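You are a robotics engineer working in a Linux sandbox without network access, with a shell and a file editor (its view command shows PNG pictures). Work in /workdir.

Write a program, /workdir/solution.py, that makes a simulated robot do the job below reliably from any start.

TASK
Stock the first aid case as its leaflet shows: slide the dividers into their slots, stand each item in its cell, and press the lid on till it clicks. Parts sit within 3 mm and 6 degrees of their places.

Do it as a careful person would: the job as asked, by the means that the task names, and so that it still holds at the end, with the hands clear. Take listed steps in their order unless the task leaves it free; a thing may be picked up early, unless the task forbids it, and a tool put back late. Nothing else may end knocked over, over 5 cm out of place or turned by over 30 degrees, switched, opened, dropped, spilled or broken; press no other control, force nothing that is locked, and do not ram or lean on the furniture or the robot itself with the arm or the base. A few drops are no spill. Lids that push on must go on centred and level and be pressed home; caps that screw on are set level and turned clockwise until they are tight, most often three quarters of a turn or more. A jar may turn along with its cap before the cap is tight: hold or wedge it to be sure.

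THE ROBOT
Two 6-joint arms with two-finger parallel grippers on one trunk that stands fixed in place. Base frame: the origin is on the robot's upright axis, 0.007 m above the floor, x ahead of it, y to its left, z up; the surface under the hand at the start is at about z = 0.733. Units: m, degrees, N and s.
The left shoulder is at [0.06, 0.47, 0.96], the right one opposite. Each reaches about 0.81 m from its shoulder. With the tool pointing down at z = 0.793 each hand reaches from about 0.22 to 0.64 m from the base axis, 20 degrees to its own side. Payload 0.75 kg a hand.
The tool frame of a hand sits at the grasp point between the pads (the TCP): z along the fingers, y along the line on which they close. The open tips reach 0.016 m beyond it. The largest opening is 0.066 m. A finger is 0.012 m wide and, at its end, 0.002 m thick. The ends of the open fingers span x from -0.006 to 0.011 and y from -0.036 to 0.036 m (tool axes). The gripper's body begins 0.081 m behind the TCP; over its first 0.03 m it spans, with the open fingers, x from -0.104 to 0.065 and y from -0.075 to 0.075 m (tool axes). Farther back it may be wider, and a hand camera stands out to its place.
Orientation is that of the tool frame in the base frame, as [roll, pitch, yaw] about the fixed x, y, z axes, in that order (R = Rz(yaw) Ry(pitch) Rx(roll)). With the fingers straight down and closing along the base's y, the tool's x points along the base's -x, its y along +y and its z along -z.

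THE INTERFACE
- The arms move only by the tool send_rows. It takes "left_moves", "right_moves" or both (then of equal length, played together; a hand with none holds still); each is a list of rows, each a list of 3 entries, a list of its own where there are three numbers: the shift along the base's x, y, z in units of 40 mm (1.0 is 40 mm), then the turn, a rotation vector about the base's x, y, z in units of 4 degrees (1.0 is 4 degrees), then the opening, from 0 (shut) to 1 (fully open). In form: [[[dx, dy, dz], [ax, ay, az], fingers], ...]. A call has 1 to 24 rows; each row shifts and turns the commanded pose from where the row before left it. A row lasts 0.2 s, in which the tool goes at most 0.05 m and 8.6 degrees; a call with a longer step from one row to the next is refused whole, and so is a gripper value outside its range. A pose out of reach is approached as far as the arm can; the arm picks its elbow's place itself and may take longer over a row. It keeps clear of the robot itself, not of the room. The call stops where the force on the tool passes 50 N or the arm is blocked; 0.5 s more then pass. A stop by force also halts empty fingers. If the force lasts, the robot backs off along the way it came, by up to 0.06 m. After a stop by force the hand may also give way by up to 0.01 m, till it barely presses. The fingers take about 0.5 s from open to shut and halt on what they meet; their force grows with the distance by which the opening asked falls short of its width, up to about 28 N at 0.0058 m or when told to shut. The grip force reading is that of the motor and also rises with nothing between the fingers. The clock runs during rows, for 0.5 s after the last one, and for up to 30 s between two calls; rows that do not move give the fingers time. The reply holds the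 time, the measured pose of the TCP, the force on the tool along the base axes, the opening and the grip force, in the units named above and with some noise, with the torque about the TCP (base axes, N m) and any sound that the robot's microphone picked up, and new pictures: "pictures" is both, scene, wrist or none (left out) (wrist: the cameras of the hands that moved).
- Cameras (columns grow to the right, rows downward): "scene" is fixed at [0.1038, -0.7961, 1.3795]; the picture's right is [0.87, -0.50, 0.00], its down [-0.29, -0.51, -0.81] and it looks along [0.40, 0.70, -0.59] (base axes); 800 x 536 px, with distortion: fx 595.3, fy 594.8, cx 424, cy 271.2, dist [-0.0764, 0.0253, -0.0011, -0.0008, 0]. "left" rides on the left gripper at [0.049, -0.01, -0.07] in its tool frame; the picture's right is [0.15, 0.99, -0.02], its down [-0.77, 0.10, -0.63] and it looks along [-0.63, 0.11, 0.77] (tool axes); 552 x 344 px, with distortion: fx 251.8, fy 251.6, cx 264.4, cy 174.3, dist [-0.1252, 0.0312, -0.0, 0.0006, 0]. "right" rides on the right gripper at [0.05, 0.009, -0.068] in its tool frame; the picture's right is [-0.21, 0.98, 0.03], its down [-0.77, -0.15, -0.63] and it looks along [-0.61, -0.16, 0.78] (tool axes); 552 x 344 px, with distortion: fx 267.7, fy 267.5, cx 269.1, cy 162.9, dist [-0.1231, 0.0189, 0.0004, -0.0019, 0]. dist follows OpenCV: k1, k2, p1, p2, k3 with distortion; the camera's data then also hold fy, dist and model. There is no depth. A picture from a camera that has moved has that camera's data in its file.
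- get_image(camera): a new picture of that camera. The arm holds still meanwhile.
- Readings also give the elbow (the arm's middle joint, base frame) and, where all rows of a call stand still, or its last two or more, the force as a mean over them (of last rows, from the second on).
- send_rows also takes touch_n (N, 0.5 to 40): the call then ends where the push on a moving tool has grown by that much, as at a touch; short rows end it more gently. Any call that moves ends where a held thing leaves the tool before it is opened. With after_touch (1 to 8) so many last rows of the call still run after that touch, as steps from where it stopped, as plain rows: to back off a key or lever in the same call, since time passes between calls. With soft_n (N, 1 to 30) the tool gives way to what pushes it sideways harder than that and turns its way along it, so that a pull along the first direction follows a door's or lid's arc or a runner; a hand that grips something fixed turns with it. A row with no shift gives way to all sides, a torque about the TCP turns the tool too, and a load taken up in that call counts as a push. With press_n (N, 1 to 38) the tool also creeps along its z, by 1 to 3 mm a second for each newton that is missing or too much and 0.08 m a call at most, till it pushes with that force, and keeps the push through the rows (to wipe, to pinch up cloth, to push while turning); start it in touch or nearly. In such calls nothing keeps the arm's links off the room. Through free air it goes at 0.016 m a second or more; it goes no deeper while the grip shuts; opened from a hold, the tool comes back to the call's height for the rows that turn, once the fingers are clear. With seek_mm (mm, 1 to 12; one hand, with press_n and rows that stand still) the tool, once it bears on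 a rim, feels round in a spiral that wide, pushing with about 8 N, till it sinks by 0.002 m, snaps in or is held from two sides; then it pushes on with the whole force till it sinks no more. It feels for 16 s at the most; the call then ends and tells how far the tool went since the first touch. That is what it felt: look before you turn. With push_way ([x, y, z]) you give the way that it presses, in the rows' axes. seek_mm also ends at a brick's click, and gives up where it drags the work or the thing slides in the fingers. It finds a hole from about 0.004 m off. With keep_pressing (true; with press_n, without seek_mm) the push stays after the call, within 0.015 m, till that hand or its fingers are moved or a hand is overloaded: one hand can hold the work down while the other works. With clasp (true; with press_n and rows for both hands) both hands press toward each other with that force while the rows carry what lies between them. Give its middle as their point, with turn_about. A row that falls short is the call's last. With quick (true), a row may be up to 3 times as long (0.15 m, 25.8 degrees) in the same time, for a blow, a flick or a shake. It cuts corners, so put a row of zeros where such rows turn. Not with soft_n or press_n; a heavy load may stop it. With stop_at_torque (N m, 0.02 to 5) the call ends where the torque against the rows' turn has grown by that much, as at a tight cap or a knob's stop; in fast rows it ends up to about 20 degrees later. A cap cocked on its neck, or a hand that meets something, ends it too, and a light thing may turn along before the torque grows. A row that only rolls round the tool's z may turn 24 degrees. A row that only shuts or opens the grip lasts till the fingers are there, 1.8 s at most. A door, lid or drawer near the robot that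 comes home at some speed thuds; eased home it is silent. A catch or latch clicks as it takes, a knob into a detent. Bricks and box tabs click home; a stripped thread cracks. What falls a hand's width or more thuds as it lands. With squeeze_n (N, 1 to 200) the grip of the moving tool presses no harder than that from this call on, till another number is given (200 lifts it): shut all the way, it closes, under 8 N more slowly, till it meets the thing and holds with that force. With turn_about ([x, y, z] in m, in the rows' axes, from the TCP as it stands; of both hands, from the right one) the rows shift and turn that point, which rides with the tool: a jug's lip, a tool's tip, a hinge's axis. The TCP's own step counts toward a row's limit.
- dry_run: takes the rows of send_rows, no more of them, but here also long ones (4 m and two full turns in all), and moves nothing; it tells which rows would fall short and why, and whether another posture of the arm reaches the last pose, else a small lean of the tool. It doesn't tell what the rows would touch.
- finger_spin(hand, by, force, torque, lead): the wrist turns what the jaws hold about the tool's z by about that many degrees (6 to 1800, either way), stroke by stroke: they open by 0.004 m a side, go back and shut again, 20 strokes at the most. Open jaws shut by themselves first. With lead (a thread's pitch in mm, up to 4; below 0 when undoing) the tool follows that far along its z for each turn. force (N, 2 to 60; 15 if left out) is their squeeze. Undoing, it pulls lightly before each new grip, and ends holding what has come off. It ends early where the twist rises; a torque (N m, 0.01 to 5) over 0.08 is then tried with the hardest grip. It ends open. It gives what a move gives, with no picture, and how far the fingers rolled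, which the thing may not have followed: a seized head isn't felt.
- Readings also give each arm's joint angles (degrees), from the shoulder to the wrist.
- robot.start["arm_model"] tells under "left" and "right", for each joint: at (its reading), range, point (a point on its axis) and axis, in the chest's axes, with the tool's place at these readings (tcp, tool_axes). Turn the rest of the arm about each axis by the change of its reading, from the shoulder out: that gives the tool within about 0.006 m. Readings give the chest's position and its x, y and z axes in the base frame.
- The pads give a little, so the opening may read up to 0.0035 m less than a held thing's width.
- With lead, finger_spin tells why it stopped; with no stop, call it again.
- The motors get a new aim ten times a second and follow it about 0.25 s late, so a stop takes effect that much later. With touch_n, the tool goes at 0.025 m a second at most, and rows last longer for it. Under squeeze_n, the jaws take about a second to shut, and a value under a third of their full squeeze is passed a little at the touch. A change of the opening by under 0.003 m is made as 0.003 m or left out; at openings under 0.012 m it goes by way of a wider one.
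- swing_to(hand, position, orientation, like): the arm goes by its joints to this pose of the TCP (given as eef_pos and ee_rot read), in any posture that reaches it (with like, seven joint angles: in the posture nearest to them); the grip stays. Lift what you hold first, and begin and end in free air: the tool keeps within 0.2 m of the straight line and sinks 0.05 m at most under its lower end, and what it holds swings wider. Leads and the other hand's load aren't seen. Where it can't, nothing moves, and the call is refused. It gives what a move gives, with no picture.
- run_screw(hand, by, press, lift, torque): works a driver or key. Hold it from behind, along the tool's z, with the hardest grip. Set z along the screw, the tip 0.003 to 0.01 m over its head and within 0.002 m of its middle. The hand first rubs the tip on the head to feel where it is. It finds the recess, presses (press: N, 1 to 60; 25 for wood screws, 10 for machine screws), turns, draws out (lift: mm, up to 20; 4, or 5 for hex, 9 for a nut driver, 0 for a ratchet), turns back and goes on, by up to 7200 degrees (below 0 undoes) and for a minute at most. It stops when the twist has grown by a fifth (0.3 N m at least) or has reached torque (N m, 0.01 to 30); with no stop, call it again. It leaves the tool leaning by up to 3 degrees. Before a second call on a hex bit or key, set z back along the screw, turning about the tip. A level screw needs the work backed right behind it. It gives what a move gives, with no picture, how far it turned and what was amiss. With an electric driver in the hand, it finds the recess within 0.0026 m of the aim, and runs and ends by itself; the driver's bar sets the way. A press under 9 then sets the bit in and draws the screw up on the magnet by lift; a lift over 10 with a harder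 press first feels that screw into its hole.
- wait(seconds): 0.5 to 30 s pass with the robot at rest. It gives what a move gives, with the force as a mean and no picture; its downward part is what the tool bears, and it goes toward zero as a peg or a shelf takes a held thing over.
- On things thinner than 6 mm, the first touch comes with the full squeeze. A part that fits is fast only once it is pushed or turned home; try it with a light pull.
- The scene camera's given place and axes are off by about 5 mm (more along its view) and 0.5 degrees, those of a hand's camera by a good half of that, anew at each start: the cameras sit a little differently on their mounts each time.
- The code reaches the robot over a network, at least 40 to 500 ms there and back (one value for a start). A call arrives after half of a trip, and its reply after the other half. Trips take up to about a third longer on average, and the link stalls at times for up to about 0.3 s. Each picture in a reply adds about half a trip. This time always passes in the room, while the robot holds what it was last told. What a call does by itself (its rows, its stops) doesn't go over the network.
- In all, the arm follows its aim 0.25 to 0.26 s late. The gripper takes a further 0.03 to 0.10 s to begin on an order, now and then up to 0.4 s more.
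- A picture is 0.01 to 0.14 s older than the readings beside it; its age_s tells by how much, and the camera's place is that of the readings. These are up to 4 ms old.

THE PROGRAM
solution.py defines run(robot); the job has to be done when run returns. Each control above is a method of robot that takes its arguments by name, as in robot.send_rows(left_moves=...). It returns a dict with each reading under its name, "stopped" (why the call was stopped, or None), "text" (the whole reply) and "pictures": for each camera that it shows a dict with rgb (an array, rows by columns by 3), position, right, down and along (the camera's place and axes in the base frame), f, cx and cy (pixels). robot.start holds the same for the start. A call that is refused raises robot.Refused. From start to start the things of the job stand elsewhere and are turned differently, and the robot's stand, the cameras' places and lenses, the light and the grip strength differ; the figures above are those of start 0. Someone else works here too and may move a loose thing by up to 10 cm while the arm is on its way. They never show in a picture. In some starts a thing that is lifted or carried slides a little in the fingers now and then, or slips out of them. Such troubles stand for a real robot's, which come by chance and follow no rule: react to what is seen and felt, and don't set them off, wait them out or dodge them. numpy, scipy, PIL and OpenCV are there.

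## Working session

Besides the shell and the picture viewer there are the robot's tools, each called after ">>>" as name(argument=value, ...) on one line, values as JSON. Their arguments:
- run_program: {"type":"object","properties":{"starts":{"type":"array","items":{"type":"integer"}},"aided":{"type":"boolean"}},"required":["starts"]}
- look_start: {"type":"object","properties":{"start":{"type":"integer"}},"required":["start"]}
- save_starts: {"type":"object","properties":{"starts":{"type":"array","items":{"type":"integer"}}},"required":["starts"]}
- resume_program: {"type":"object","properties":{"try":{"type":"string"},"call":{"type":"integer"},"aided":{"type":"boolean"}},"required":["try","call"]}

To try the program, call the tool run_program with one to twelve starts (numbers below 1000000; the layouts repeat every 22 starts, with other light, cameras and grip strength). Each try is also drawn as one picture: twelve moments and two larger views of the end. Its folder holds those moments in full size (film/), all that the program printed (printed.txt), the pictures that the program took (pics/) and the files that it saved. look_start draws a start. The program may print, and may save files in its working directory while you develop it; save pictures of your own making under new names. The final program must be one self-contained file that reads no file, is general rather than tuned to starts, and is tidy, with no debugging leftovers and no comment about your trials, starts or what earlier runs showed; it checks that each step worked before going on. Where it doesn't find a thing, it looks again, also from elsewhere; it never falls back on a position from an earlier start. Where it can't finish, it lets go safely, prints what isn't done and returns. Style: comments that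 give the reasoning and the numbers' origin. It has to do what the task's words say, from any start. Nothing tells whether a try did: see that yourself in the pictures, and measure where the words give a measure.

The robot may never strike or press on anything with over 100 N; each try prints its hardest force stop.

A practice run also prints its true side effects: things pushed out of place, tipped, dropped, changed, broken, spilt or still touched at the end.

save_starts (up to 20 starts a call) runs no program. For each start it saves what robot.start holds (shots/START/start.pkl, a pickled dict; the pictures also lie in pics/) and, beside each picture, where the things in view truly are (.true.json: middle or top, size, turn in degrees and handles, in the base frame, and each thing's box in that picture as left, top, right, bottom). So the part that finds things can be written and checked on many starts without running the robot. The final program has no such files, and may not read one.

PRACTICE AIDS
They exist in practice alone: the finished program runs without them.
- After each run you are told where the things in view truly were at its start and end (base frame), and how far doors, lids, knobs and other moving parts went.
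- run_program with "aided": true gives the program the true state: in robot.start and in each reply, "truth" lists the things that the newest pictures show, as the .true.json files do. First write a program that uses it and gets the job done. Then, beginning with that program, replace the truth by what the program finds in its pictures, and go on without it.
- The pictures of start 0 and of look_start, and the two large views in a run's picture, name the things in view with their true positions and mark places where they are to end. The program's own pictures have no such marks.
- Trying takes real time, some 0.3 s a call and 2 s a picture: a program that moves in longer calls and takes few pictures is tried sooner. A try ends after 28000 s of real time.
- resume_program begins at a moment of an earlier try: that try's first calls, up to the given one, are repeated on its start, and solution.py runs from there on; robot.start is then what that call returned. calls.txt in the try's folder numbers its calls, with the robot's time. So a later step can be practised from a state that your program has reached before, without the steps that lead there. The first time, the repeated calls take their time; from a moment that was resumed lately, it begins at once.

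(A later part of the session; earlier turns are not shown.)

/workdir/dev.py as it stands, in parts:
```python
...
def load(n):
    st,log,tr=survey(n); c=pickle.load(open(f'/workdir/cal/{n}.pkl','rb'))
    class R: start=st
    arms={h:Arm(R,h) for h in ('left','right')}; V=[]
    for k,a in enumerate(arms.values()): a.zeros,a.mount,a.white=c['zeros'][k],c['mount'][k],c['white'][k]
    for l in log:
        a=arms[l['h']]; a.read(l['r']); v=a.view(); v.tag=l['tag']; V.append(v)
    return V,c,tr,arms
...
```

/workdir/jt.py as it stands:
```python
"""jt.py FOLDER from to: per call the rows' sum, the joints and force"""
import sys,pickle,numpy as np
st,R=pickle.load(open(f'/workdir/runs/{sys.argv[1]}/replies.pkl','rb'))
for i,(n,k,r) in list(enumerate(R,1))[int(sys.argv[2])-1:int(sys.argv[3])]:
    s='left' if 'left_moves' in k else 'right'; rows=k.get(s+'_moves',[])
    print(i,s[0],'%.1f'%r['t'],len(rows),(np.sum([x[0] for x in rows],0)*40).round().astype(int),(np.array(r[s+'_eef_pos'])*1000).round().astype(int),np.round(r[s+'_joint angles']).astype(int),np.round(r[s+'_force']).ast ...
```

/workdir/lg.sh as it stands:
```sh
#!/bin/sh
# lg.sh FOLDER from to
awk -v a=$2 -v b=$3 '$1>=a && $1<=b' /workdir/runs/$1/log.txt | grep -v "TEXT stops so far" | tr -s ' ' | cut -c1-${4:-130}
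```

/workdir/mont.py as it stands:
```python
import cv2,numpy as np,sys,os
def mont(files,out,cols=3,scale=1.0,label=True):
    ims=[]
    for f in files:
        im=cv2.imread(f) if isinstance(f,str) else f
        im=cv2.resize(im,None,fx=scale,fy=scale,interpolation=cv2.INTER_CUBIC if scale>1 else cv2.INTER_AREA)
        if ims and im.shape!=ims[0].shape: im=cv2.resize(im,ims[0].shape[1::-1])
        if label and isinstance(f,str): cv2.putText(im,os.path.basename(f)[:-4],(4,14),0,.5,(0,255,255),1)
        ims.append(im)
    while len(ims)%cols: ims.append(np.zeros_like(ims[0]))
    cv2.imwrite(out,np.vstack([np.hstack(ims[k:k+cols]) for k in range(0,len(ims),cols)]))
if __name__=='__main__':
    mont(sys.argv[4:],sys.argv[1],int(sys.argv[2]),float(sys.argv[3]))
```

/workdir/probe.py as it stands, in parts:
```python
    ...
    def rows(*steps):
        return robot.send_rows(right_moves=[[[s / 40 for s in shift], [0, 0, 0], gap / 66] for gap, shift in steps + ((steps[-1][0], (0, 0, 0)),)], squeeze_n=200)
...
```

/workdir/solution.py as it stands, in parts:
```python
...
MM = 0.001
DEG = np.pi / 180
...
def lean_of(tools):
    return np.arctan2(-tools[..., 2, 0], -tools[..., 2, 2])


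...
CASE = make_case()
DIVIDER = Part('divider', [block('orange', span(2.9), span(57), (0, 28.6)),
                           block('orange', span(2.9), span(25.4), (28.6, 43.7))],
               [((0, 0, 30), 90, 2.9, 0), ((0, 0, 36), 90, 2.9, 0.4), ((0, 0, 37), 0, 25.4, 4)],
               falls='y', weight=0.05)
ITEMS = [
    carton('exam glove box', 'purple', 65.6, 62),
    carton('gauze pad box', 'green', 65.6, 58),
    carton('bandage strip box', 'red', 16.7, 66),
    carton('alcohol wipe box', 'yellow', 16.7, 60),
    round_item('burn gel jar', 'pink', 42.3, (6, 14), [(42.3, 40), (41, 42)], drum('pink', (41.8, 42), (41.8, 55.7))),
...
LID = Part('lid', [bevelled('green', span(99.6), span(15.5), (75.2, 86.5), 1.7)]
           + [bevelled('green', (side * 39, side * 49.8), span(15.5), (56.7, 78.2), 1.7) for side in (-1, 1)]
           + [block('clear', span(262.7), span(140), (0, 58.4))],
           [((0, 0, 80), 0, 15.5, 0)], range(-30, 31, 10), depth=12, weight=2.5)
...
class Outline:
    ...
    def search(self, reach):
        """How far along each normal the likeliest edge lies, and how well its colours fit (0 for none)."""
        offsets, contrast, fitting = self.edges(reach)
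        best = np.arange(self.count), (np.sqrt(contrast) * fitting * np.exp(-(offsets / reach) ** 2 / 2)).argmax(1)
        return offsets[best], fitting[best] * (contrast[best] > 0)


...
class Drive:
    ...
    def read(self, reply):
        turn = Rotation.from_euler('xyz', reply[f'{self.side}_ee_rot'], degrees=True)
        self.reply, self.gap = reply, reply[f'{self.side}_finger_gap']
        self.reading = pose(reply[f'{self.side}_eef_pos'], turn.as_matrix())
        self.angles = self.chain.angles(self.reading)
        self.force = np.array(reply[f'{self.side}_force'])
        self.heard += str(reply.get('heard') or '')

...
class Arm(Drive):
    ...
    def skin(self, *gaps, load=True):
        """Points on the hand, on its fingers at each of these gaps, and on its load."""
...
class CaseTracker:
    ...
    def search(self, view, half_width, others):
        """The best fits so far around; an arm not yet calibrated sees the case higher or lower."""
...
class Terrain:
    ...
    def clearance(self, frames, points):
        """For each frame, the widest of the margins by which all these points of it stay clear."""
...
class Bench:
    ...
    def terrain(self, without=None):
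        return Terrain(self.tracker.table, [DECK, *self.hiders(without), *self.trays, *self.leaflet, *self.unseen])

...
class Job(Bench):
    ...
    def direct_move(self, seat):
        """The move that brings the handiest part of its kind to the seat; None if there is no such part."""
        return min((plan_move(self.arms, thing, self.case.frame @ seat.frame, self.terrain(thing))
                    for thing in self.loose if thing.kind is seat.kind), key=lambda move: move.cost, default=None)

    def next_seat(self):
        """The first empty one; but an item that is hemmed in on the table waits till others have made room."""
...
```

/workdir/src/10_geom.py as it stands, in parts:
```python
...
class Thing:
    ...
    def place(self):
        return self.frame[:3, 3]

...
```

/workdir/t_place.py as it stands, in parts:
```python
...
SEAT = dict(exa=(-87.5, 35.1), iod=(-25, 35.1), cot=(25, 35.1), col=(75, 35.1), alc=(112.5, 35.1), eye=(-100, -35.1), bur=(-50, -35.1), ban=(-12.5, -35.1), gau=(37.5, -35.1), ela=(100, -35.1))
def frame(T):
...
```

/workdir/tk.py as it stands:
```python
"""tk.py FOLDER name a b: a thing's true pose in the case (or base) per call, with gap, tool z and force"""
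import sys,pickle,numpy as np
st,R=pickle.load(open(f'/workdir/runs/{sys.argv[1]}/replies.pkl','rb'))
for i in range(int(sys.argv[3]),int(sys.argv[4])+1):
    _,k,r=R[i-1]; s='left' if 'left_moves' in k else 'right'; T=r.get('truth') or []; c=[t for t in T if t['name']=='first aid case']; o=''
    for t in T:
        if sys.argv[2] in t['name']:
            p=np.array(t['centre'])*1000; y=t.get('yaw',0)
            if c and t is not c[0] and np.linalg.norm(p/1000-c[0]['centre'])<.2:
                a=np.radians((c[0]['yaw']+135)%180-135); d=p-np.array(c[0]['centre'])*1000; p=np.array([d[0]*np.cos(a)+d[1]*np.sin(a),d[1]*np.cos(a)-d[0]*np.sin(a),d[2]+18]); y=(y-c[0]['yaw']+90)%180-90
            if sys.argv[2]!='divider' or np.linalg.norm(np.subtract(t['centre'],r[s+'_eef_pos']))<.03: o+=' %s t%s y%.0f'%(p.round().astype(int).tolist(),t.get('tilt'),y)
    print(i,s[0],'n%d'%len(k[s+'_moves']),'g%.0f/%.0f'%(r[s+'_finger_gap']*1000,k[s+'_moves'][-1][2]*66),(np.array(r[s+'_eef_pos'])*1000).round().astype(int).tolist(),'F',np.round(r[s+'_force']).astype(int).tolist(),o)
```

```bash
cd /workdir && ls runs/047_start166 | grep -E "^d4(3[0-9]|77)" ; python3 tk.py 047_start166 "bandage strip" 425 509 2>&1 | tail -20 | cut -c1-150; ./lg.sh 047_start166 419 435 150
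```

```text
d431_221_held.jpg
d431_222_near.jpg
d435_223_case.jpg
d435_224_after.jpg
d436_225_before.jpg
d438_226_before.jpg
d477_251_case.jpg
d477_252_after.jpg
d477_253_after.jpg
d477_254_after.jpg
d477_255_after.jpg
d477_256_after.jpg
d477_257_after.jpg
d477_258_after.jpg
d477_259_after.jpg
d477_260_after.jpg
d477_261_after.jpg
494 r n3 g15/0 [423, 50, 920] F [-2, -6, 1]  [-11, -38, 39] t0 y0
495 r n5 g15/0 [422, 50, 897] F [0, 1, 2]  [-11, -38, 39] t0 y0
496 r n5 g15/0 [418, 44, 883] F [9, 20, -5]  [-11, -38, 39] t0 y0
497 r n5 g15/0 [418, 45, 872] F [-3, -5, 1]  [-11, -38, 39] t0 y0
498 r n4 g15/0 [422, 49, 872] F [-8, -17, 1]  [-11, -38, 39] t0 y0
499 r n6 g15/0 [423, 53, 863] F [-8, -17, 1]  [-12, -38, 39] t0 y0
500 r n4 g15/0 [423, 52, 864] F [-1, -2, -5]  [-12, -38, 39] t0 y0
501 r n14 g15/0 [423, 52, 862] F [0, 2, 16]  [-11, -38, 39] t0 y0
502 r n4 g15/0 [423, 52, 862] F [-2, -9, 21]  [-11, -38, 39] t0 y0
503 r n7 g15/0 [423, 53, 862] F [0, -3, 26]  [-11, -38, 39] t0 y0
504 r n9 g15/0 [423, 53, 862] F [-1, -4, -4]  [-11, -39, 39] t0 y0
505 r n1 g26/26 [423, 54, 863] F [-2, -7, -1]  [-11, -39, 39] t0 y0
506 r n7 g26/26 [423, 54, 904] F [2, 2, -6]  [-11, -39, 39] t0 y0
507 r n24 g26/26 [331, -365, 1033] F [8, 3, 2]  [-11, -39, 39] t0 y0
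508 r n7 g26/26 [302, -481, 1054] F [0, 0, -5]  [-11, -39, 39] t0 y0
Traceback (most recent call last):
  File "/workdir/tk.py", line 12, in <module>
    print(i,s[0],'n%d'%len(k[s+'_moves']),'g%.0f/%.0f'%(r[s+'_finger_gap']*1000,k[s+'_moves'][-1][2]*66),(np.array(r[s+'_eef_pos'])*1000).round().asty
                           ~^^^^^^^^^^^^
KeyError: 'right_moves'
419 fit before (417.0 11.2 755.0 y2.6 t2.1) s0.61 c0.90 n104
419 shift [-0.1 -1.3 0.8 -0.3 0.7 -1.5]
421 fit before (415.8 12.8 754.1 y1.9 t2.4) s0.58 c0.91 n161
421 shift [-1.2 1.5 -0.9 0.1 0.4 -0.7]
422 feel [-0.4 -0.4 -0.7 -0.1 0. -0.1]
424 gap 41.0 5.1
426 fit held (422.1 48.4 849.9 y-178.2 t0.7) s0.64 c0.80 n172
426 in hand [-1.4 0.1 1.5 0.3 0.7 0.2]
426 fit case (431.7 45.5 750.3 y1.8 t0.5) s0.75 c0.91 n199
426 surprise 1.8
427 fit held (421.2 11.0 837.6 y-178.1 t0.5) s0.64 c0.81 n212
427 in hand [ 0.1 -0.6 -0.4 -0.6 -0. -0.1]
427 fit near (431.3 45.3 750.3 y1.7 t0.3) s0.72 c0.88 n171
427 truth bandage strip box [-10.3 -35.7 121. ] tilt 2 yaw 1 mine [-10.9 -34.6 120.2] tilt 0.5 yaw 0.1
429 feel [ 0.2 -0.2 0.1 -0.1 -0.1 -0. ]
430 feel [-0. 0.3 -0.8 0. -0.1 -0. ]
431 feel [ 0.5 -0.7 0.4 -0.1 -0.1 -0.2]
431 fit held (420.5 8.7 771.4 y-178.4 t0.6) s0.61 c0.86 n119
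431 in hand [-0. 0.4 -0.4 0.2 0.1 0. ]
431 fit near (431.4 45.8 750.2 y1.8 t0.3) s0.64 c0.93 n186
431 truth bandage strip box [-11.3 -37.6 56. ] tilt 3 yaw 1 mine [-11.9 -36.5 54.3] tilt 0.4 yaw -0.2
432 feel [ 0.2 -0.4 1.6 -0.3 -0.1 -0.2]
432 weight 0.13
435 fit case (430.8 45.7 749.7 y1.9 t0.6) s0.74 c0.91 n360
435 surprise 1.5
435 fit after (-12.6 -35.2 6.5 y-179.9 t0.6) s0.70 c0.85 n110
435 SEAT bandage strip box [-0.1 -0.4 0.5 0.6 0.1 0.1] s0.70 c0.85
435 truth bandage strip box [-11.3 -37.6 39. ] tilt 0 yaw 0 mine [-12.6 -35.5 39.5] tilt 0.6 yaw 0.1
435 CHECKPOINT 2 cpu 97
435 take gauze pad box left (535.4 541.1 750.5 y-36.4 t0.0) cost 1.8 tip [ 0. 0. 46.] axis [ 25.9 -11.8 -95.9]
```

```bash
cd /workdir && cat > t_one.py <<'EOF'
import sys, pickle, numpy as np
from t_place import *
start, R = pickle.load(open(f'runs/{sys.argv[1]}/replies.pkl','rb'))
for k in map(int, sys.argv[2:]):
    T = R[k-1][2].get('truth'); F = frame(T)
    print(k, '%.1f %.1f %.2f' % (F[0].real, F[0].imag, np.degrees(np.angle(F[1]))), ' '.join('%s(%.1f,%.1f)' % (t['name'][:3], (e:=(np.array(t['centre'][:2])@[1000,1000j]-F[0])/F[1]-np.dot(SEAT[t['name'][:3]],[1,1j])).real, e.imag) for t in T if t['name'][:3] in SEAT))
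EOF
python3 t_one.py 047_start166 435 477 495 497 499 501 503 504 505 509; grep "^477.*SEAT" runs/047_start166/log.txt | cut -c1-100; python3 t_one.py 047_start165 295 463 480 483 485 489; python3 mont.py /tmp/m.png 2 1 runs/047_start166/d435_224_after.jpg runs/047_start166/d431_221_held.jpg
```

```text
435 428.4 48.5 2.16 eye(-0.8,-0.6) bur(-0.7,0.5) ban(0.7,-2.0) gau(81.8,526.4) ela(-0.6,0.8) exa(-0.6,0.7) iod(1.0,0.3)
477 428.2 48.5 2.11 eye(-0.6,-0.7) bur(-0.6,0.4) ban(0.9,-2.0) gau(-0.0,0.2) ela(-0.4,0.9) exa(-0.5,0.6) iod(1.0,0.3)
495 428.2 48.5 2.11 eye(-0.6,-0.7) bur(-0.6,0.4) ban(0.9,-2.0) gau(-0.0,0.2) ela(-0.4,0.9) exa(-0.5,0.6) iod(1.0,0.3)
497 428.2 48.5 2.11 eye(-0.6,-0.7) bur(-0.6,0.4) ban(0.9,-2.0) gau(-0.0,0.2) ela(-0.4,0.9) exa(-0.5,0.6) iod(1.0,0.3)
499 428.6 48.5 1.99 eye(-0.9,-0.9) bur(-0.8,0.3) ban(0.6,-2.0) gau(-0.3,0.3) ela(-0.7,1.1) exa(-0.9,0.5) iod(0.6,0.3)
501 428.2 48.5 2.11 eye(-0.6,-0.7) bur(-0.6,0.4) ban(0.9,-2.0) gau(-0.0,0.2) ela(-0.4,0.9) exa(-0.5,0.6) iod(1.0,0.3)
503 428.2 48.5 2.11 eye(-0.6,-0.7) bur(-0.6,0.4) ban(0.9,-2.0) gau(-0.0,0.2) ela(-0.4,0.9) exa(-0.5,0.6) iod(1.0,0.3)
504 428.2 48.5 2.11 eye(-0.6,-0.7) bur(-0.6,0.4) ban(0.8,-3.0) gau(-0.0,-0.8) ela(-0.4,0.9) exa(-0.5,0.6) iod(-0.0,-0.7)
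505 428.2 48.5 2.11 eye(-0.6,-0.7) bur(-0.6,0.4) ban(0.8,-3.0) gau(-0.0,-0.8) ela(-0.4,0.9) exa(-0.5,0.6) iod(-0.0,-0.7)
509 428.2 48.5 2.11 eye(-0.6,-0.7) bur(-0.6,0.4) ban(0.8,-3.0) gau(-0.0,-0.8) ela(-0.4,0.9) exa(-0.5,0.6) iod(-0.0,-0.7)
477    SEAT elastic bandage [-1.   0.  -0.9 -0.   1.3 -2.4] s0.71 c0.96
477    SEAT exam glove box [-0.1 -0.1 -0.7 -0.1  0.2 -0. ] s0.80 c0.88
477    SEAT iodine bottle [-0.3 -0.5  0.4  0.5  0.3 -0.1] s0.59 c0.91
477    SEAT cotton ball jar [ 0.4  0.2 -0.1  0.9 -0.1  0.1] s0.81 c0.88
477    SEAT cold spray can [-0.8 -0.   0.   0.2  0.   0.1] s0.71 c0.92
477    SEAT alcohol wipe box [ 0.6 -0.7  0.1  0.2 -0.4 -0.8] s0.82 c0.95
477    SEAT eye wash bottle [-1.1 -0.1 -0.   0.5  1.   0.5] s0.48 c0.90
477    SEAT burn gel jar [-0.9 -0.2  0.3 -0.5  0.2  0.3] s0.68 c0.85
477    SEAT bandage strip box [ 0.6 -1.1  0.5 -0.2 -0.6 -0.8] s0.69 c0.89
477    SEAT gauze pad box [-0.5 -0.4  0.2  0.2 -0.5 -0.6] s0.86 c0.70
295 359.8 40.9 79.52 eye(428.0,-38.7) bur(445.7,46.0) ban(237.7,-109.6) gau(270.3,-105.5) ela(0.7,2.7) exa(470.9,-166.8) iod(411.0,-87.0)
463 359.8 40.8 79.51 eye(0.9,0.3) bur(0.1,-1.8) ban(0.9,0.2) gau(-0.1,-0.9) ela(0.8,2.7) exa(0.2,-1.6) iod(-0.5,-0.4)
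480 359.8 40.8 79.51 eye(0.9,0.3) bur(0.1,-1.8) ban(0.9,0.2) gau(-0.1,-0.9) ela(0.8,2.7) exa(0.2,-1.6) iod(-0.5,-0.4)
483 359.8 40.5 79.51 eye(1.2,0.3) bur(-0.6,-1.9) ban(1.2,0.3) gau(0.2,-0.8) ela(1.1,2.8) exa(0.5,-1.6) iod(-0.2,-0.3)
485 359.7 40.5 79.55 eye(1.0,1.3) bur(-0.6,-2.0) ban(1.2,0.2) gau(0.2,-1.0) ela(1.1,2.6) exa(0.5,-1.6) iod(-1.2,-0.6)
489 359.7 40.5 79.55 eye(1.0,1.3) bur(-0.6,-2.0) ban(1.2,0.2) gau(0.2,-1.0) ela(1.1,2.6) exa(0.5,-1.6) iod(-1.2,-0.6)
```

```bash
cd /workdir && python3 t_place.py 034 041 042 043 045 046 047 2>&1 | tail -1 && python3 - <<'EOF'
import pickle, numpy as np
np.set_printoptions(precision=1, suppress=True)
P = pickle.load(open('/workdir/place.pkl','rb'))
def ax(c, p):
    u = p['yaxis']/abs(p['yaxis']); r = c/u*1j; return np.array([-r.real, r.imag])
seen=set(); rows=[]
for p in P:
    if p['name']!='ela': continue
    first = p['run'] not in seen; seen.add(p['run'])
    rows.append([first, p['lean'], p.get('gap',0), *ax(p['true']-p['miss'],p), *ax(p['true']-p['before'],p), *ax(p['seen'][0][:2]@[1,1j]-p['true'],p), *ax(p['seen'][-1][:2]@[1,1j]-p['true'],p), len(p['seen'])])
R=np.array(rows,float)
np.set_printoptions(precision=2)
print('first lean gap | true-miss x y | release x y | vis1 | vislast | n')
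for name,m in (('first',R[:,0]==1),('again',R[:,0]==0),('lean<8',abs(R[:,1])<8),('lean>8',R[:,1]>=8),('lean<-8',R[:,1]<=-8),('multi',R[:,-1]>1)):
    if m.sum(): print(name, m.sum(), np.nanmean(R[m],0)[1:], '\n      sd', np.nanstd(R[m],0)[1:])
EOF
```

```text
219
first lean gap | true-miss x y | release x y | vis1 | vislast | n
first 28 [ 7.47 27.91  0.85 -0.32  0.38  0.05 -0.17  0.17 -0.19  0.15  1.5 ] 
      sd [14.88  2.17  0.87  0.75  0.55  0.64  0.71  0.79  0.47  0.72  0.78]
again 8 [-6.6  24.42  0.6   0.22 -0.32  0.04 -0.37 -0.64  0.24 -0.66  1.88] 
      sd [10.99  1.35  1.35  1.39  0.55  0.85  0.89  1.24  1.15  1.44  0.93]
lean<8 16 [ 0.56 27.19  0.91 -0.25 -0.   -0.09 -0.2  -0.16 -0.03 -0.12  1.44] 
      sd [3.75 2.48 1.04 0.95 0.65 0.83 0.64 1.06 0.61 0.91 0.79]
lean>8 13 [20.62 27.5   1.07 -0.37  0.59  0.09 -0.01  0.23 -0.22  0.28  1.85] 
      sd [7.04 2.23 0.96 0.83 0.57 0.56 0.71 0.86 0.54 0.72 0.86]
lean<-8 7 [-17.24  26.33   0.04   0.23   0.09   0.27  -0.63  -0.12   0.01  -0.39
   1.43] 
      sd [9.21 2.73 0.51 1.07 0.14 0.43 0.93 0.85 1.07 1.37 0.73]
multi 13 [ 8.67 26.97  1.19 -0.1   0.41  0.14 -0.16 -0.25  0.18 -0.3   2.62] 
      sd [13.65  2.09  1.34  1.24  0.92  0.76  1.07  1.18  0.91  1.22  0.49]
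```

```bash
cd /workdir && ./lg.sh 047_start162 355 385 140 | grep -v "surprise\|feel" | head -48; ls runs/047_start162 | grep -E "^d3(6|7)[0-9]"
```

```text
359 fit held (466.8 51.2 840.8 y-85.4 t3.5) s0.64 c0.95 n206
359 in hand [ 1.2 2.5 0. 3.1 -1. -1.8]
359 fit case (416.7 42.5 738.5 y-83.4 t1.0) s0.73 c0.94 n63
360 fit held (464.1 -62.6 826.3 y-83.4 t0.1) s0.60 c0.95 n203
360 in hand [-0.2 0.2 0.4 0.1 -0.1 -0. ]
360 fit near (417.5 44.0 740.9 y-83.5 t0.1) s0.42 c1.00 n6
360 truth case divider [100.1 36.1 28. ] tilt 0 yaw 0 mine [111.3 34.3 115.4] tilt 0.2 yaw 0.1
366 fit held (351.1 14.2 841.5 y-83.5 t0.9) s0.38 c0.90 n202
366 in hand [-1.2 -0.2 0.1 -0.1 0.9 -0.2]
366 fit case (417.2 42.8 740.4 y-83.4 t0.4) s0.60 c0.80 n77
367 fit held (462.1 -62.8 829.7 y-83.4 t0.9) s0.43 c0.89 n200
367 in hand [-1. -0.7 0.1 -0.7 1. -0. ]
367 fit near (416.4 43.6 741.0 y-83.2 t0.2) s0.17 c1.00 n1
367 truth case divider [100. 35.1 28. ] tilt 2 yaw 0 mine [111.7 33.3 118.3] tilt 1.0 yaw -0.2
371 MISHAP the alcohol wipe box does not go into its cell
371 CHECKPOINT 6 cpu 89
371 SET DOWN (624.0 206.2 741.6 y-31.2 t0.6)
374 weight 0.41
376 take alcohol wipe box left (624.0 206.2 741.6 y-31.2 t0.6) cost 5.0 tip [ 0. 0. 48.] axis [ 57.4 0. -81.9]
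377 fit before (621.7 206.5 743.3 y-37.3 t0.5) s0.61 c0.87 n197
377 shift [-2.3 0.3 1.7 0.3 0.1 -6.1]
379 fit before (621.3 205.9 743.0 y-37.5 t0.5) s0.12 c0.81 n110
379 shift [-0.4 -0.6 -0.3 0. -0. -0.1]
379 MISHAP the alcohol wipe box is not where it was
379 CHECKPOINT 6 cpu 89
381 SEARCH ['alcohol wipe box'] [614.8 211.1 863.9]
384 fit tray (565.9 315.4 737.7 y-104.1 t0.0) s0.76 c0.95 n387
384 fit alcohol wipe box (808.4 273.9 744.1 y170.4 t0.0) s0.14 c0.71 n320
384 fit alcohol wipe box (715.1 128.0 737.6 y169.0 t0.0) s0.15 c0.64 n499
384 fit alcohol wipe box (788.2 271.3 745.1 y0.7 t0.0) s0.09 c0.81 n313
384 fit alcohol wipe box (783.3 288.8 743.2 y170.5 t0.0) s0.08 c0.82 n293
384 fit alcohol wipe box (791.0 296.3 743.8 y161.6 t0.0) s0.08 c0.81 n286
384 fit alcohol wipe box (601.8 222.8 749.2 y-35.1 t85.3) s0.77 c0.97 n680
384 station (392.6 55.4 740.6 y-107.4 t0.0) room [26.2 29.5 33.2 35.7]
384 slide left (416.6 43.4 740.6 y-83.4 t0.0) (392.6 55.4 740.6 y-107.4 t0.0) grip [-128.3 -21.5 37. ] cost 1.0
385 fit case (415.7 43.0 740.4 y-83.3 t0.1) s0.65 c0.97 n238
d360_172_held.jpg
d360_173_near.jpg
d366_174_held.jpg
d366_175_case.jpg
d367_176_held.jpg
d367_177_near.jpg
d377_178_before.jpg
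d379_179_before.jpg
```

```bash
cd /workdir && ./lg.sh 047_start162 350 375 140 | grep "take\|feel\|gap\|settle\|STOP" | head -24; python3 mont.py /tmp/m.png 3 0.62 runs/047_start162/d359*held.jpg runs/047_start162/d360_172_held.jpg runs/047_start162/d366_174_held.jpg runs/047_start162/d367_176_held.jpg runs/047_start162/d377_178_before.jpg runs/047_start162/d379_179_before.jpg
```

```text
351 gap 44.6 6.4
356 feel [-1.5 0.1 -4.4 0.1 0.2 -0.3]
357 feel [-4.1 -5.4 3.8 -0.7 -0.2 -0.2]
362 feel [-0.3 -0.7 -4.1 0.1 0.2 0.2]
363 feel [-1.5 -1.9 -1.2 -0.2 0. 0.1]
364 feel [-0.1 -6.5 13.9 -1.6 -0.8 -0. ]
369 feel [-0.6 -0.8 -1.5 -0.2 -0. -0. ]
370 feel [-1.3 -5. 10.8 -1.1 -0.7 -0.3]
373 feel [-0.3 0.4 -0.3 0.1 0.2 -0.1]
374 feel [-0. 0.2 1.4 -0. 0. -0.2]
```

View /tmp/m.png

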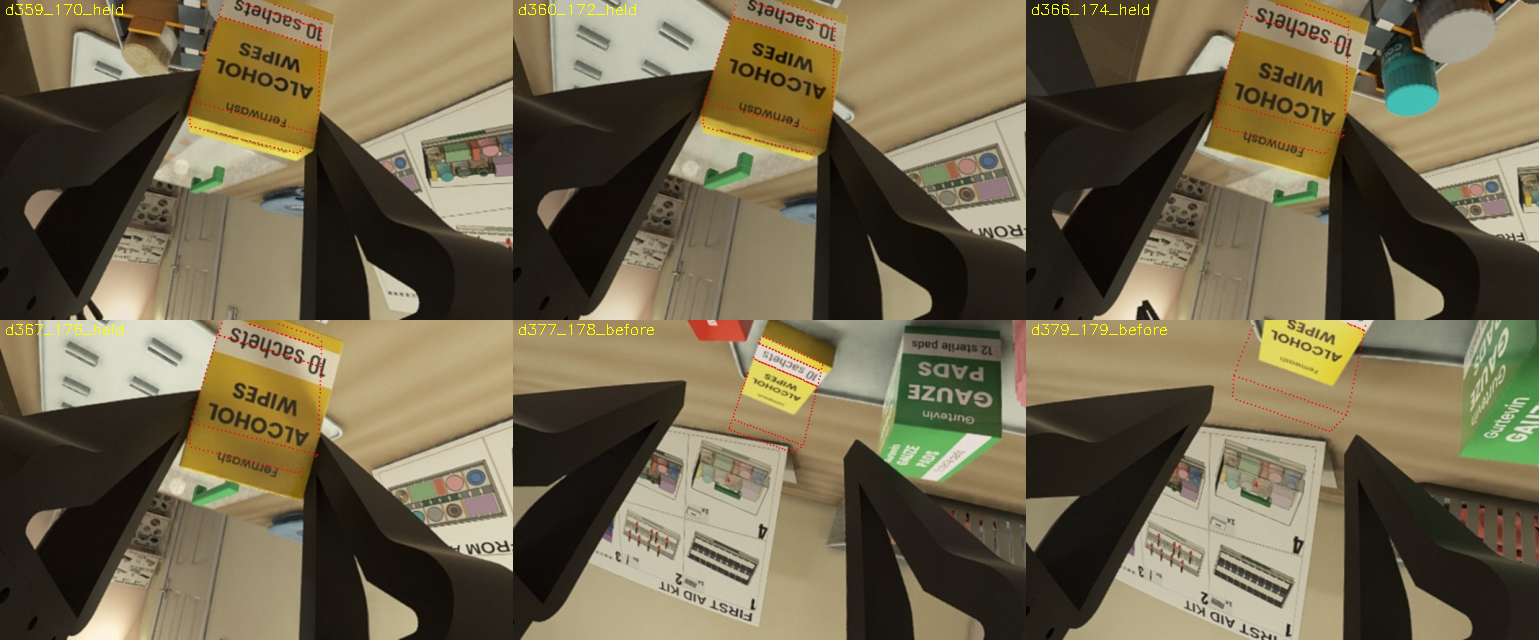

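```bash
cd /workdir && ./lg.sh 047_start162 340 358 150 | grep -v surprise | head -30; ls runs/047_start162 | grep -E "^d35[0-9]"
```

```text
340 feel [-0.7 0.9 -1.3 0.2 0.4 0.1]
340 fit held (459.3 -26.7 760.8 y-53.4 t0.3) s0.64 c0.80 n166
340 in hand [-0.1 0.2 -0. 0.2 0.1 -0.1]
340 fit near (416.4 43.3 740.7 y-83.3 t0.3) s0.58 c0.94 n92
340 truth case divider [100. 35.1 28. ] tilt 0 yaw 1 mine [74.9 34.7 55.8] tilt 0.5 yaw 29.9
341 feel [ 0.3 -1.3 1. 0. 0. 0.1]
342 settle [ 0. -0.6 0.4 0.1 -0. -0.2]
342 weight 0.30
345 fit case (417.2 42.7 740.8 y-83.3 t0.4) s0.74 c0.93 n206
345 fit after (75.5 35.0 5.3 y29.5 t0.4) s0.81 c0.79 n100
345 SEAT cold spray can [ 0.4 0.1 -0.7 -0.3 -0.3 -0.5] s0.81 c0.79
345 truth case divider [100. 35.1 28. ] tilt 0 yaw 1 mine [75.4 35.2 41.4] tilt 0.4 yaw 29.5
345 CHECKPOINT 6 cpu 84
345 take alcohol wipe box left (622.7 208.5 740.3 y-30.9 t0.0) cost 3.2 tip [ 0. 0. 48.] axis [ 42.3 11. -90. ]
346 fit before (623.8 206.0 741.7 y148.3 t0.1) s0.76 c0.99 n196
346 shift [ 1. -2.5 1.5 -0.1 -0. -0.9]
348 fit before (624.0 206.2 741.6 y148.8 t0.6) s0.91 c1.00 n117
348 shift [ 0.2 0.2 -0.1 -0.1 -0.5 0.5]
349 feel [ 0.6 -0.4 1.3 -0.1 0.2 -0.1]
351 gap 44.6 6.4
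353 fit held (463.6 51.9 838.6 y-82.9 t0.4) s0.65 c0.99 n202
353 in hand [ 0.4 -0.6 -0.1 -0.2 -0.1 0.6]
353 fit case (416.7 43.9 740.2 y-83.3 t0.4) s0.76 c0.93 n65
354 fit held (465.3 -63.6 820.9 y-82.6 t0.5) s0.65 c0.98 n202
354 in hand [ 0.2 -0.1 -0.2 -0.2 -0. 0.3]
354 fit near (416.6 44.1 740.4 y-83.1 t0.2) s0.00 c0.00 n0
354 truth case divider [100. 35.1 28. ] tilt 0 yaw 1 mine [112.9 35.1 110.6] tilt 0.2 yaw 0.4
356 feel [-1.5 0.1 -4.4 0.1 0.2 -0.3]
357 feel [-4.1 -5.4 3.8 -0.7 -0.2 -0.2]
d353_166_held.jpg
d353_167_case.jpg
d354_168_held.jpg
d354_169_near.jpg
d359_170_held.jpg
d359_171_case.jpg
```

```bash
cd /workdir && sed -n 20,45p src/42_leaflet.py && sed -n 1,112p src/45_plan.py
```

```text
        return rgb.mean((0, 1)), shown.mean()

    light, visible = shade(np.linspace(-0.12, 0.12, 60), np.linspace(-0.06, 0.06, 30))
    lengths = {item.name: int(np.ceil(item.size[0] / MM / PITCH)) for item in ITEMS}

    @functools.lru_cache(maxsize=None)
    def cell(item, filled):
        row, first = (FAR, NEAR)[filled // UNITS], filled % UNITS
        last = first + lengths[item.name]
        seat, steps = seat_at(row, (first + last) / 2), np.linspace(-0.31, 0.31, 9)
        ink = shade(seat[0, 3] + steps * item.size[0], seat[1, 3] + steps * item.size[1])[0] / light
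        misfit = np.sum((ink - INKS[item.colour]) ** 2) if last <= UNITS else np.inf
        return misfit, (item.at(seat),) + (DIVIDER.at(seat_at(row, last)),) * (last < UNITS)

    @functools.lru_cache(maxsize=None)
    def best(items, filled):
        orders = [(cell(item, filled), best(items - {item}, filled + lengths[item.name])) for item in items]
        return min(((one[0] + rest[0], one[1] + rest[1]) for one, rest in orders),
                   key=lambda order: order[0], default=(0, ()))

    misfit, seats = best(frozenset(ITEMS), 0)
    note('leaflet misfit %.3f' % misfit, visible)  #DEV
    if misfit > 0.3 or visible < 0.97:
        return None
    # The fingers sink into the soft roll, so they wouldn't pass its neighbour: it is the first item to go in.
    return sorted(seats, key=lambda seat: (seat.kind is not DIVIDER, not seat.soft))


# ----------------------------------------------------------------------------
# Planning: what the hand would touch, how to hold a part, and where to put the case
# ----------------------------------------------------------------------------

class Terrain:
    """The heights of all that stands on the table. The hand comes from above, so that is enough."""

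    CORNER, CELLS = np.array([0.0, -0.85]), (640, 1130)
    MARGINS = GRID * np.array([1, 2, 4, 8, 16])

    def __init__(self, ground, things):
        heights = np.full(self.CELLS, ground, np.float32)
        for window, tops in map(self.patch, things):
            heights[window] = np.maximum(heights[window], tops)
        self.bare, self.levels = heights <= np.float32(ground), []
        for growth in np.diff(self.MARGINS, prepend=0):
            disc = cv2.getStructuringElement(cv2.MORPH_ELLIPSE, (2 * round(growth / GRID) + 1,) * 2)
            heights = cv2.dilate(heights, disc) + np.float32(growth)
            self.levels.append(heights.ravel())

    @classmethod
    def cells(cls, points):
        return np.clip(((points[..., :2] - cls.CORNER) / GRID + 0.5).astype(int), 0, np.subtract(cls.CELLS, 1))

    @classmethod
    @functools.lru_cache(maxsize=64)
    def patch(cls, thing):
        cells = cls.cells(carry(thing.frame, thing.corners))
        window = tuple(map(slice, cells.min(0), cells.max(0) + 1))
        places = np.moveaxis(np.mgrid[window], 0, -1) * GRID + cls.CORNER - thing.place[:2]
        rays = unit(np.dstack([places, np.full(places.shape[:2], -1000)]).reshape(-1, 3))
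        eye = thing.place + 1000 * UP
        return window, (eye[2] - cast([thing], eye, rays)[0]).reshape(places.shape[:2])

    def distances(self):
        return (ndimage.distance_transform_edt(self.bare) - ndimage.distance_transform_edt(~self.bare)) * GRID

    def room(self, frames, points):
        """For each frame, how far these points of it are from all things, as seen from above."""
        cells = self.cells(points @ frames[:, :2, :3].swapaxes(1, 2) + frames[:, None, :2, 3])
        return self.distances[cells[..., 0], cells[..., 1]].min(1)

    def clearance(self, frames, points):
        """For each frame, the widest of the margins by which all these points of it stay clear."""
        frames = np.reshape(frames, (-1, 4, 4)).astype(np.float32)
        moved = (points.astype(np.float32) @ frames[:, :3, :3].swapaxes(1, 2) + frames[:, None, :3, 3]).reshape(-1, 3)
        cells, near = self.cells(moved) @ [self.CELLS[1], 1], np.arange(len(moved))
        out = np.full(len(frames), self.MARGINS[-1])
        for heights, less in zip(self.levels[::-1], [*self.MARGINS[-2::-1], 0]):
            near = near[moved[near, 2] < heights[cells[near]]]
            out[near // len(points)] = less
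        return out


def strain(arm, weight, tools):
    """How hard it is on the shoulder to hold this weight in each pose of the tool."""
    return weight * (np.maximum(arm.chain.lever(tools) - EASY_LEVER, 0) / 0.07) ** 2


def effort(arm, part, tools):
    """How awkward it is to hold the part in each pose of the tool; infinite out of reach.

    Upright holds are the surest, and what has been tried in vain is shunned.
    """
    lean, sideways = lean_of(tools), np.arcsin(np.clip(tools[..., 2, 1], -1, 1))
    out = np.full(lean.shape, np.inf)
    fair = (np.abs(lean) < 53 * DEG) & (np.abs(sideways) < 35 * DEG)
    if fair.any():
        tools = tools[fair]
        slack, roll = arm.chain.slack(tools), arm.chain.angles(tools)[:, 5]
        costs = np.exp(-np.abs(slack) / (6 * DEG)) + 0.3 * (roll / np.pi) ** 2 + strain(arm, part.weight, tools)
        for tried in arm.tried:
            costs += 1.5 * np.exp(-np.sum(((tools - tried) / [0.4, 0.4, 0.4, 0.05]) ** 2, (1, 2)))
        out[fair] = np.where(slack > 0, costs, np.inf)
    return out + (lean / (40 * DEG)) ** 2 + (sideways / (20 * DEG)) ** 2


def grip_costs(arm, part, frame, terrain):
    """For each turn of the part at this pose and each grip, how awkward or cramped that is for the hand."""
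    flat = np.ptp(carry(frame, part.corners)[:, 2]) < 10 * MM       # the fingers may then touch the ground
    tools = (raised(frame, 10 * MM * flat) @ part.turns)[:, None] @ part.grips
    costs = effort(arm, part, tools) + part.drawbacks / 2
    for opening in np.unique(part.openings):
        chosen = np.isfinite(costs) & (part.openings == opening)
        shut = part.widths[part.openings == opening].min() - part.kind.give
        with np.errstate(divide='ignore'):
            costs[chosen] += 2 * MM / terrain.clearance(tools[chosen], arm.skin(opening, shut))
    return costs


Move = collections.namedtuple('Move', 'cost arm thing origin grip width opening goal last')


def plan_move(arms, thing, goal, terrain, stops=()):
    """The first move on the thing's easiest way to the goal. It may be set down at stops to change the grip."""
    frames = [thing.frame, goal, *stops]
    costs = np.array([[grip_costs(arm, thing, frame, terrain) for arm in arms] for frame in frames])
    least = costs.min(2)
    totals, nexts = csgraph.dijkstra(np.array([(row + least).min((1, 2)) for row in least]) + 3,
                                     indices=1, return_predecessors=True)
    after = max(nexts[0], 1)
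    arm, grip = np.unravel_index((least[0] + least[after]).argmin(), least.shape[1:])
    origin, goal = (frames[end] @ thing.turns[costs[end, arm, :, grip].argmin()] for end in (0, after))
    return Move(totals[0], arms[arm], thing, origin, thing.grips[grip], thing.widths[grip],
                thing.openings[grip], goal, after == 1)


def free_places(table, trays, things, borders):
    """The roomiest level places, on the trays or between them."""
```

```bash
cd /workdir && cat > t_order.py <<'EOF'
import sys, glob, re, pickle, importlib.util, numpy as np
src = open('/workdir/solution.py').read(); exec(compile(src, 'solution.py', 'exec'))
def note(*a): pass
def load(path):
    class Loader(pickle.Unpickler):
        def persistent_load(self, k):
            if k == 'robot': return None
            if isinstance(k, str): return globals()[k]
            p = [CASE, DIVIDER, LID, *ITEMS, ITEMS[6].squeezed][k[0]]
            return getattr(p, k[1]) if k[1] else p
        def find_class(self, m, n):
            return globals()[n] if n in globals() and m not in sys.modules else super().find_class(m, n)
    return Loader(open(path, 'rb')).load()
ORDERS = dict(now=lambda s: 0, thin=lambda s: s.size[0] > .02, cartons=lambda s: (len(s.turns) != 2, s.size[0]), low=lambda s: s.size[2], thinlow=lambda s: (s.size[0] > .02, s.size[2]))
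if __name__ == '__main__':
  res = {k: [] for k in ORDERS}
  for pat in sys.argv[1:]:
    for d in sorted(glob.glob(f'/workdir/runs/{pat}*')):
        m = re.search(r'(\d+) CHECKPOINT 10 ', open(d + '/log.txt').read())
        if not m: continue
        for name, key in ORDERS.items():
            job = load(f'{d}/state{m.group(1)}.pkl')
            items = [s for s in job.seats if s.kind in ITEMS]; job.seats = job.seats[:8] + sorted(items, key=key) + job.seats[-1:]
            job.left.tried, job.right.tried = [], []
            while len(job.empty_seats) > 1:
                seat = job.next_seat(); mv = job.direct_move(seat)
                if mv is None: job.seated[seat] = seat; continue
                T = job.terrain(mv.thing); skin = mv.arm.skin(mv.opening, mv.width)
                res[name].append((seat.name[:3], mv.cost, *(T.clearance(f @ mv.grip, skin)[0] / MM for f in (mv.origin, mv.goal)), lean_of(mv.goal @ mv.grip) / DEG))
                job.loose.remove(mv.thing); job.seated[seat] = seat
  for name, R in res.items():
    A = np.array([r[1:] for r in R]); N = np.array([r[0] for r in R]); c = np.minimum(A[:, 0] - 3, 10)
    print(name, len(A), 'cost %.2f >2.5: %d >5: %d' % (c.mean(), (c > 2.5).sum(), (c > 5).sum()), 'origin<=2: %d goal<=1: %d ==2: %d ==4: %d' % ((A[:, 1] <= 2).sum(), (A[:, 2] <= 1).sum(), (A[:, 2] == 2).sum(), (A[:, 2] == 4).sum()))
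    print('    ', ' '.join('%s %.1f/%d' % (n, c[N == n].mean(), (A[N == n, 2] <= 2).sum()) for n in sorted(set(N))))
EOF
time python3 t_order.py 046 047 2>&1 | tail -12
```

```text
now 135 cost 0.85 >2.5: 3 >5: 0 origin<=2: 0 goal<=1: 0 ==2: 0 ==4: 0
     alc 1.6/0 ban 0.8/0 bur 0.7/0 col 1.0/0 cot 0.7/0 exa 0.8/0 eye 0.6/0 gau 1.1/0 iod 0.6/0
thin 135 cost 0.87 >2.5: 3 >5: 0 origin<=2: 0 goal<=1: 0 ==2: 0 ==4: 0
     alc 1.7/0 ban 0.9/0 bur 0.7/0 col 1.0/0 cot 0.6/0 exa 0.7/0 eye 0.6/0 gau 1.1/0 iod 0.6/0
cartons 135 cost 0.87 >2.5: 3 >5: 0 origin<=2: 0 goal<=1: 0 ==2: 0 ==4: 0
     alc 1.7/0 ban 0.9/0 bur 0.7/0 col 1.0/0 cot 0.6/0 exa 0.7/0 eye 0.7/0 gau 1.1/0 iod 0.6/0
low 135 cost 0.87 >2.5: 4 >5: 0 origin<=2: 0 goal<=1: 0 ==2: 0 ==4: 0
     alc 1.6/0 ban 0.8/0 bur 0.7/0 col 0.9/0 cot 0.7/0 exa 0.7/0 eye 0.6/0 gau 1.3/0 iod 0.5/0
thinlow 135 cost 0.88 >2.5: 4 >5: 0 origin<=2: 0 goal<=1: 0 ==2: 0 ==4: 0
     alc 1.7/0 ban 0.9/0 bur 0.7/0 col 0.9/0 cot 0.7/0 exa 0.6/0 eye 0.6/0 gau 1.2/0 iod 0.5/0
real	5m3.834s
user	4m39.891s
sys	0m32.510s
```

```bash
cd /workdir && python3 tk.py 047_start162 "elastic" 352 372 2>&1 | cut -c1-120; python3 t_one.py 047_start162 354 357 359 364 366 370 | cut -c1-30; python3 jt.py 047_start162 353 358 2>&1 | cut -c1-200 | head -14; python3 mont.py /tmp/m.png 2 0.8 runs/047_start162/d353_167_case.jpg runs/047_start162/d354_168_held.jpg runs/047_start162/d345*after.jpg runs/047_start162/d366_175_case.jpg
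```

```text
352 l n6 g45/0 [622, 212, 851] F [7, -4, -7]  [99, -35, 32] tNone y83
353 l n17 g45/0 [466, 58, 909] F [2, -1, 5]  [99, -35, 32] tNone y83
354 l n16 g45/0 [468, -57, 892] F [15, -15, 1]  [99, -35, 32] tNone y83
355 l n3 g45/0 [468, -57, 893] F [3, -4, -4]  [99, -35, 32] tNone y83
356 l n5 g45/0 [466, -57, 866] F [5, -7, 2]  [99, -35, 32] tNone y83
357 l n4 g44/0 [464, -62, 856] F [6, -9, 6]  [99, -35, 32] tNone y83
358 l n7 g44/0 [466, -58, 911] F [-6, 6, -5]  [99, -35, 32] tNone y83
359 l n16 g44/0 [466, 58, 911] F [0, -1, 5]  [99, -35, 32] tNone y83
360 l n16 g44/0 [466, -57, 897] F [-7, 9, 1]  [99, -35, 32] tNone y83
361 l n3 g44/0 [467, -57, 891] F [-11, 11, 1]  [99, -35, 32] tNone y83
362 l n5 g44/0 [468, -58, 867] F [6, -7, 3]  [99, -35, 32] tNone y83
363 l n4 g44/0 [467, -59, 851] F [4, -5, 3]  [99, -35, 32] tNone y83
364 l n5 g44/0 [468, -64, 846] F [4, -6, 9]  [99, -35, 32] tNone y83
365 l n8 g44/0 [466, -57, 908] F [-14, 15, -2]  [99, -35, 32] tNone y83
366 l n16 g44/0 [353, 18, 910] F [1, -1, 4]  [99, -35, 32] tNone y83
367 l n17 g44/0 [465, -57, 900] F [2, -2, 4]  [99, -35, 32] tNone y83
368 l n3 g44/0 [466, -58, 892] F [20, -23, 0]  [99, -35, 32] tNone y83
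369 l n5 g44/0 [467, -59, 870] F [-2, 1, -2]  [99, -35, 32] tNone y83
370 l n5 g43/0 [466, -63, 864] F [1, -4, 8]  [99, -35, 32] tNone y83
371 l n6 g43/0 [467, -57, 909] F [0, 1, 2]  [99, -35, 32] tNone y83
372 l n21 g43/0 [623, 213, 851] F [2, -1, 3]  [99, -35, 32] tNone y83
354 419.9 43.8 -82.72 eye(-166
357 419.9 43.8 -82.72 eye(-166
359 420.0 43.8 -82.61 eye(-166
364 419.9 43.8 -82.72 eye(-166
366 419.9 43.8 -82.72 eye(-166
370 419.9 43.8 -82.72 eye(-166
353 l 871.8 17 [-162 -154   34] [466  58 909] [ 41  33   0  75  18  49 -50] [ 2 -1  5] 44.6 
354 l 876.1 16 [   1 -115    2] [468 -57 892] [ 49  56   0  35  12  64 -36] [ 15 -15   1] 44.6 
355 l 877.6 3 [1 0 8] [468 -57 893] [ 49  56   0  35  12  65 -36] [ 3 -4 -4] 44.6 
356 l 879.3 5 [ -1   1 -44] [466 -57 866] [ 49  57   0  39  12  60 -37] [ 5 -7  2] 44.6 
357 l 880.8 4 [  2   1 -19] [464 -62 856] [ 50  57   0  40  12  57 -37] [ 6 -9  6] 43.9 
358 l 882.9 7 [ 0  0 75] [466 -58 911] [ 49  56   0  33  12  67 -36] [-6  6 -5] 43.9 
```

View /tmp/m.png

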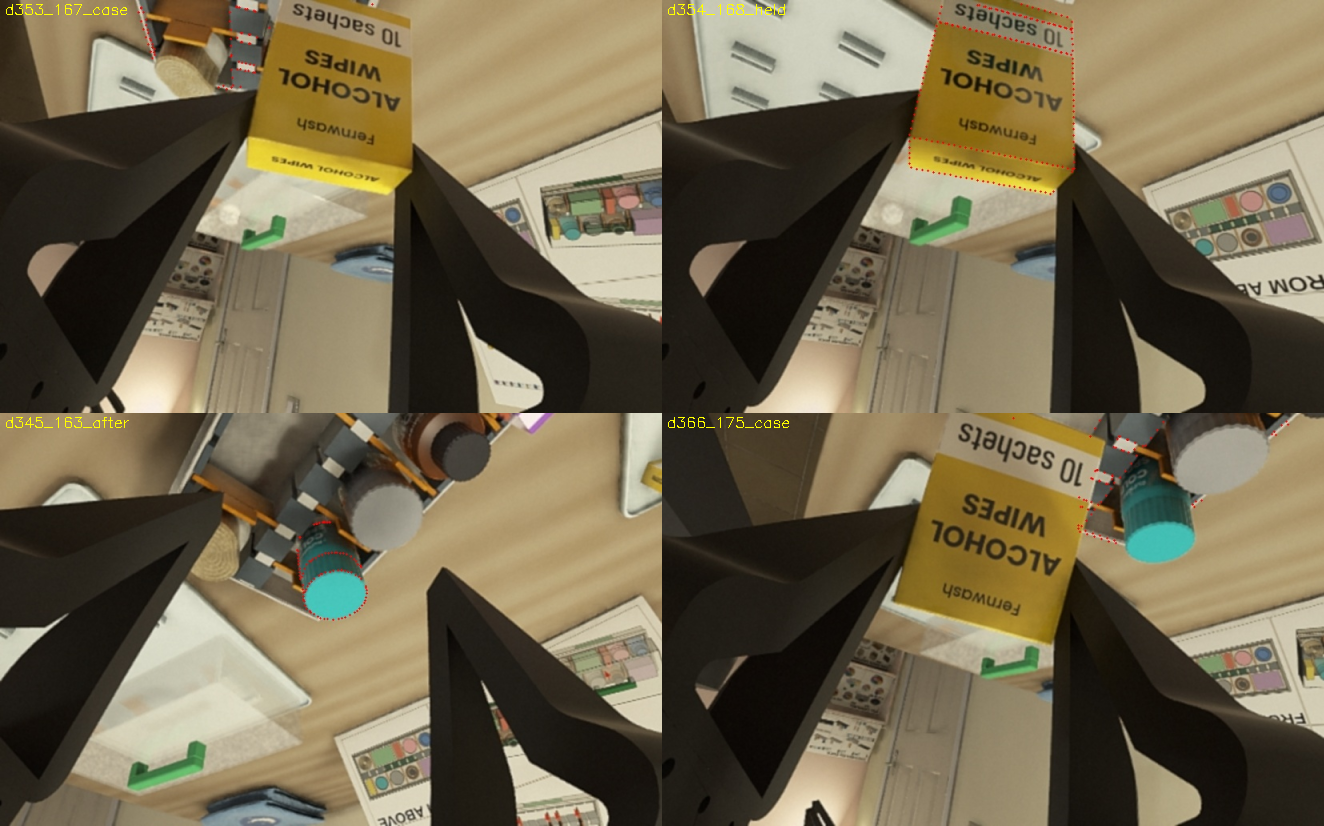

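```bash
cd /workdir && python3 - <<'EOF'
import pickle, numpy as np, glob, re
np.set_printoptions(precision=2, suppress=True)
P = pickle.load(open('/workdir/place.pkl','rb'))
for nm,lo,hi in (('ban',0,25),('ban',25,70),('gau',0,70),('exa',0,70)):
    Q=[p for p in P if p['name']==nm and lo<p.get('gap',0)<hi]
    A=np.array([[ (t:=p['true']-p['miss']).real, t.imag] for p in Q]); print(nm,lo,len(Q),A.mean(0),A.std(0), np.abs(A).max(0))
n={}
for d in sorted(glob.glob('/workdir/runs/0[34]*')):
    try: L=open(d+'/log.txt').read()
    except: continue
    for blk in L.split('CHECKPOINT'):
        m=re.search(r'take (alcohol|bandage strip)',blk); g=re.search(r'gap (\d+)',blk)
        if m and g:
            k=(m.group(1),int(g.group(1))>25); n.setdefault(k,[0,0,[]]); n[k][0]+=1
            if blk.count('fit held')>3 or 'MISHAP' in blk: n[k][1]+=1; n[k][2].append(d[-12:].replace('start',''))
for k,v in n.items(): print(k,v)
EOF
grep -n "def carton" -A16 src/15_models.py; grep -n "def gripped\|def with_grips\|drawbacks" src/*.py
```

```text
102:def carton(name, colour, length, height):
103-    """Held above the case's rim and its own middle, gently enough for card; a thin one also by its faces."""
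104-    holds = [((0, 0, 37), 0, 43.6, 0), ((0, 0, height - 12), 0, 43.6, 0.4)]
105-    holds += [((0, 0, 49), 90, length, 0.6)] * (length < 20)
106-    solids = [block(shade, span(length), span(43.6), np.multiply(zs, height))
107-              for shade, zs in ((colour, (0.3, 1)), ('label', (0.1, 0.3)), (colour, (0, 0.1)))]
108-    return Part(name, solids, holds, (-15, -7, 0, 7, 15), falls='xy', squeeze=5)
109-
110-
111-def round_item(name, colour, width, band, top, *cap, squeeze=7):
112-    """The label has a white `band` between these heights; `top` gives the body's upper rings."""
113-    solids = [drum(colour, (width, band[1]), *top), drum('label', (width, band[0]), (width, band[1])),
114-              drum(colour, (width - 8 * bool(cap), 0), (width - 3 * bool(cap), band[0])), *cap]
115-    holds = [((0, 0, 37), 0, width, 0), ((0, 0, 43), 0, width, 0.4)]
116-    return Part(name, solids, holds, turns=24, falls='y', squeeze=squeeze)
117-
118-
src/15_models.py:65:        self.widths, self.drawbacks = ways[:, 4] * MM, ways[:, 5]
src/45_plan.py:85:    costs = effort(arm, part, tools) + part.drawbacks / 2<stdin>:6: RuntimeWarning: Mean of empty slice.
numpy/_core/_methods.py:144: RuntimeWarning: invalid value encountered in scalar divide
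  ret = ret.dtype.type(ret / rcount)
numpy/_core/_methods.py:222: RuntimeWarning: Degrees of freedom <= 0 for slice
  ret = _var(a, axis=axis, dtype=dtype, out=out, ddof=ddof,
numpy/_core/_methods.py:180: RuntimeWarning: invalid value encountered in divide
  arrmean = um.true_divide(arrmean, div, out=arrmean,
numpy/_core/_methods.py:214: RuntimeWarning: invalid value encountered in scalar divide
  ret = ret.dtype.type(ret / rcount)
Traceback (most recent call last):
  File "<stdin>", line 6, in <module>
ValueError: zero-size array to reduction operation maximum which has no identity
```

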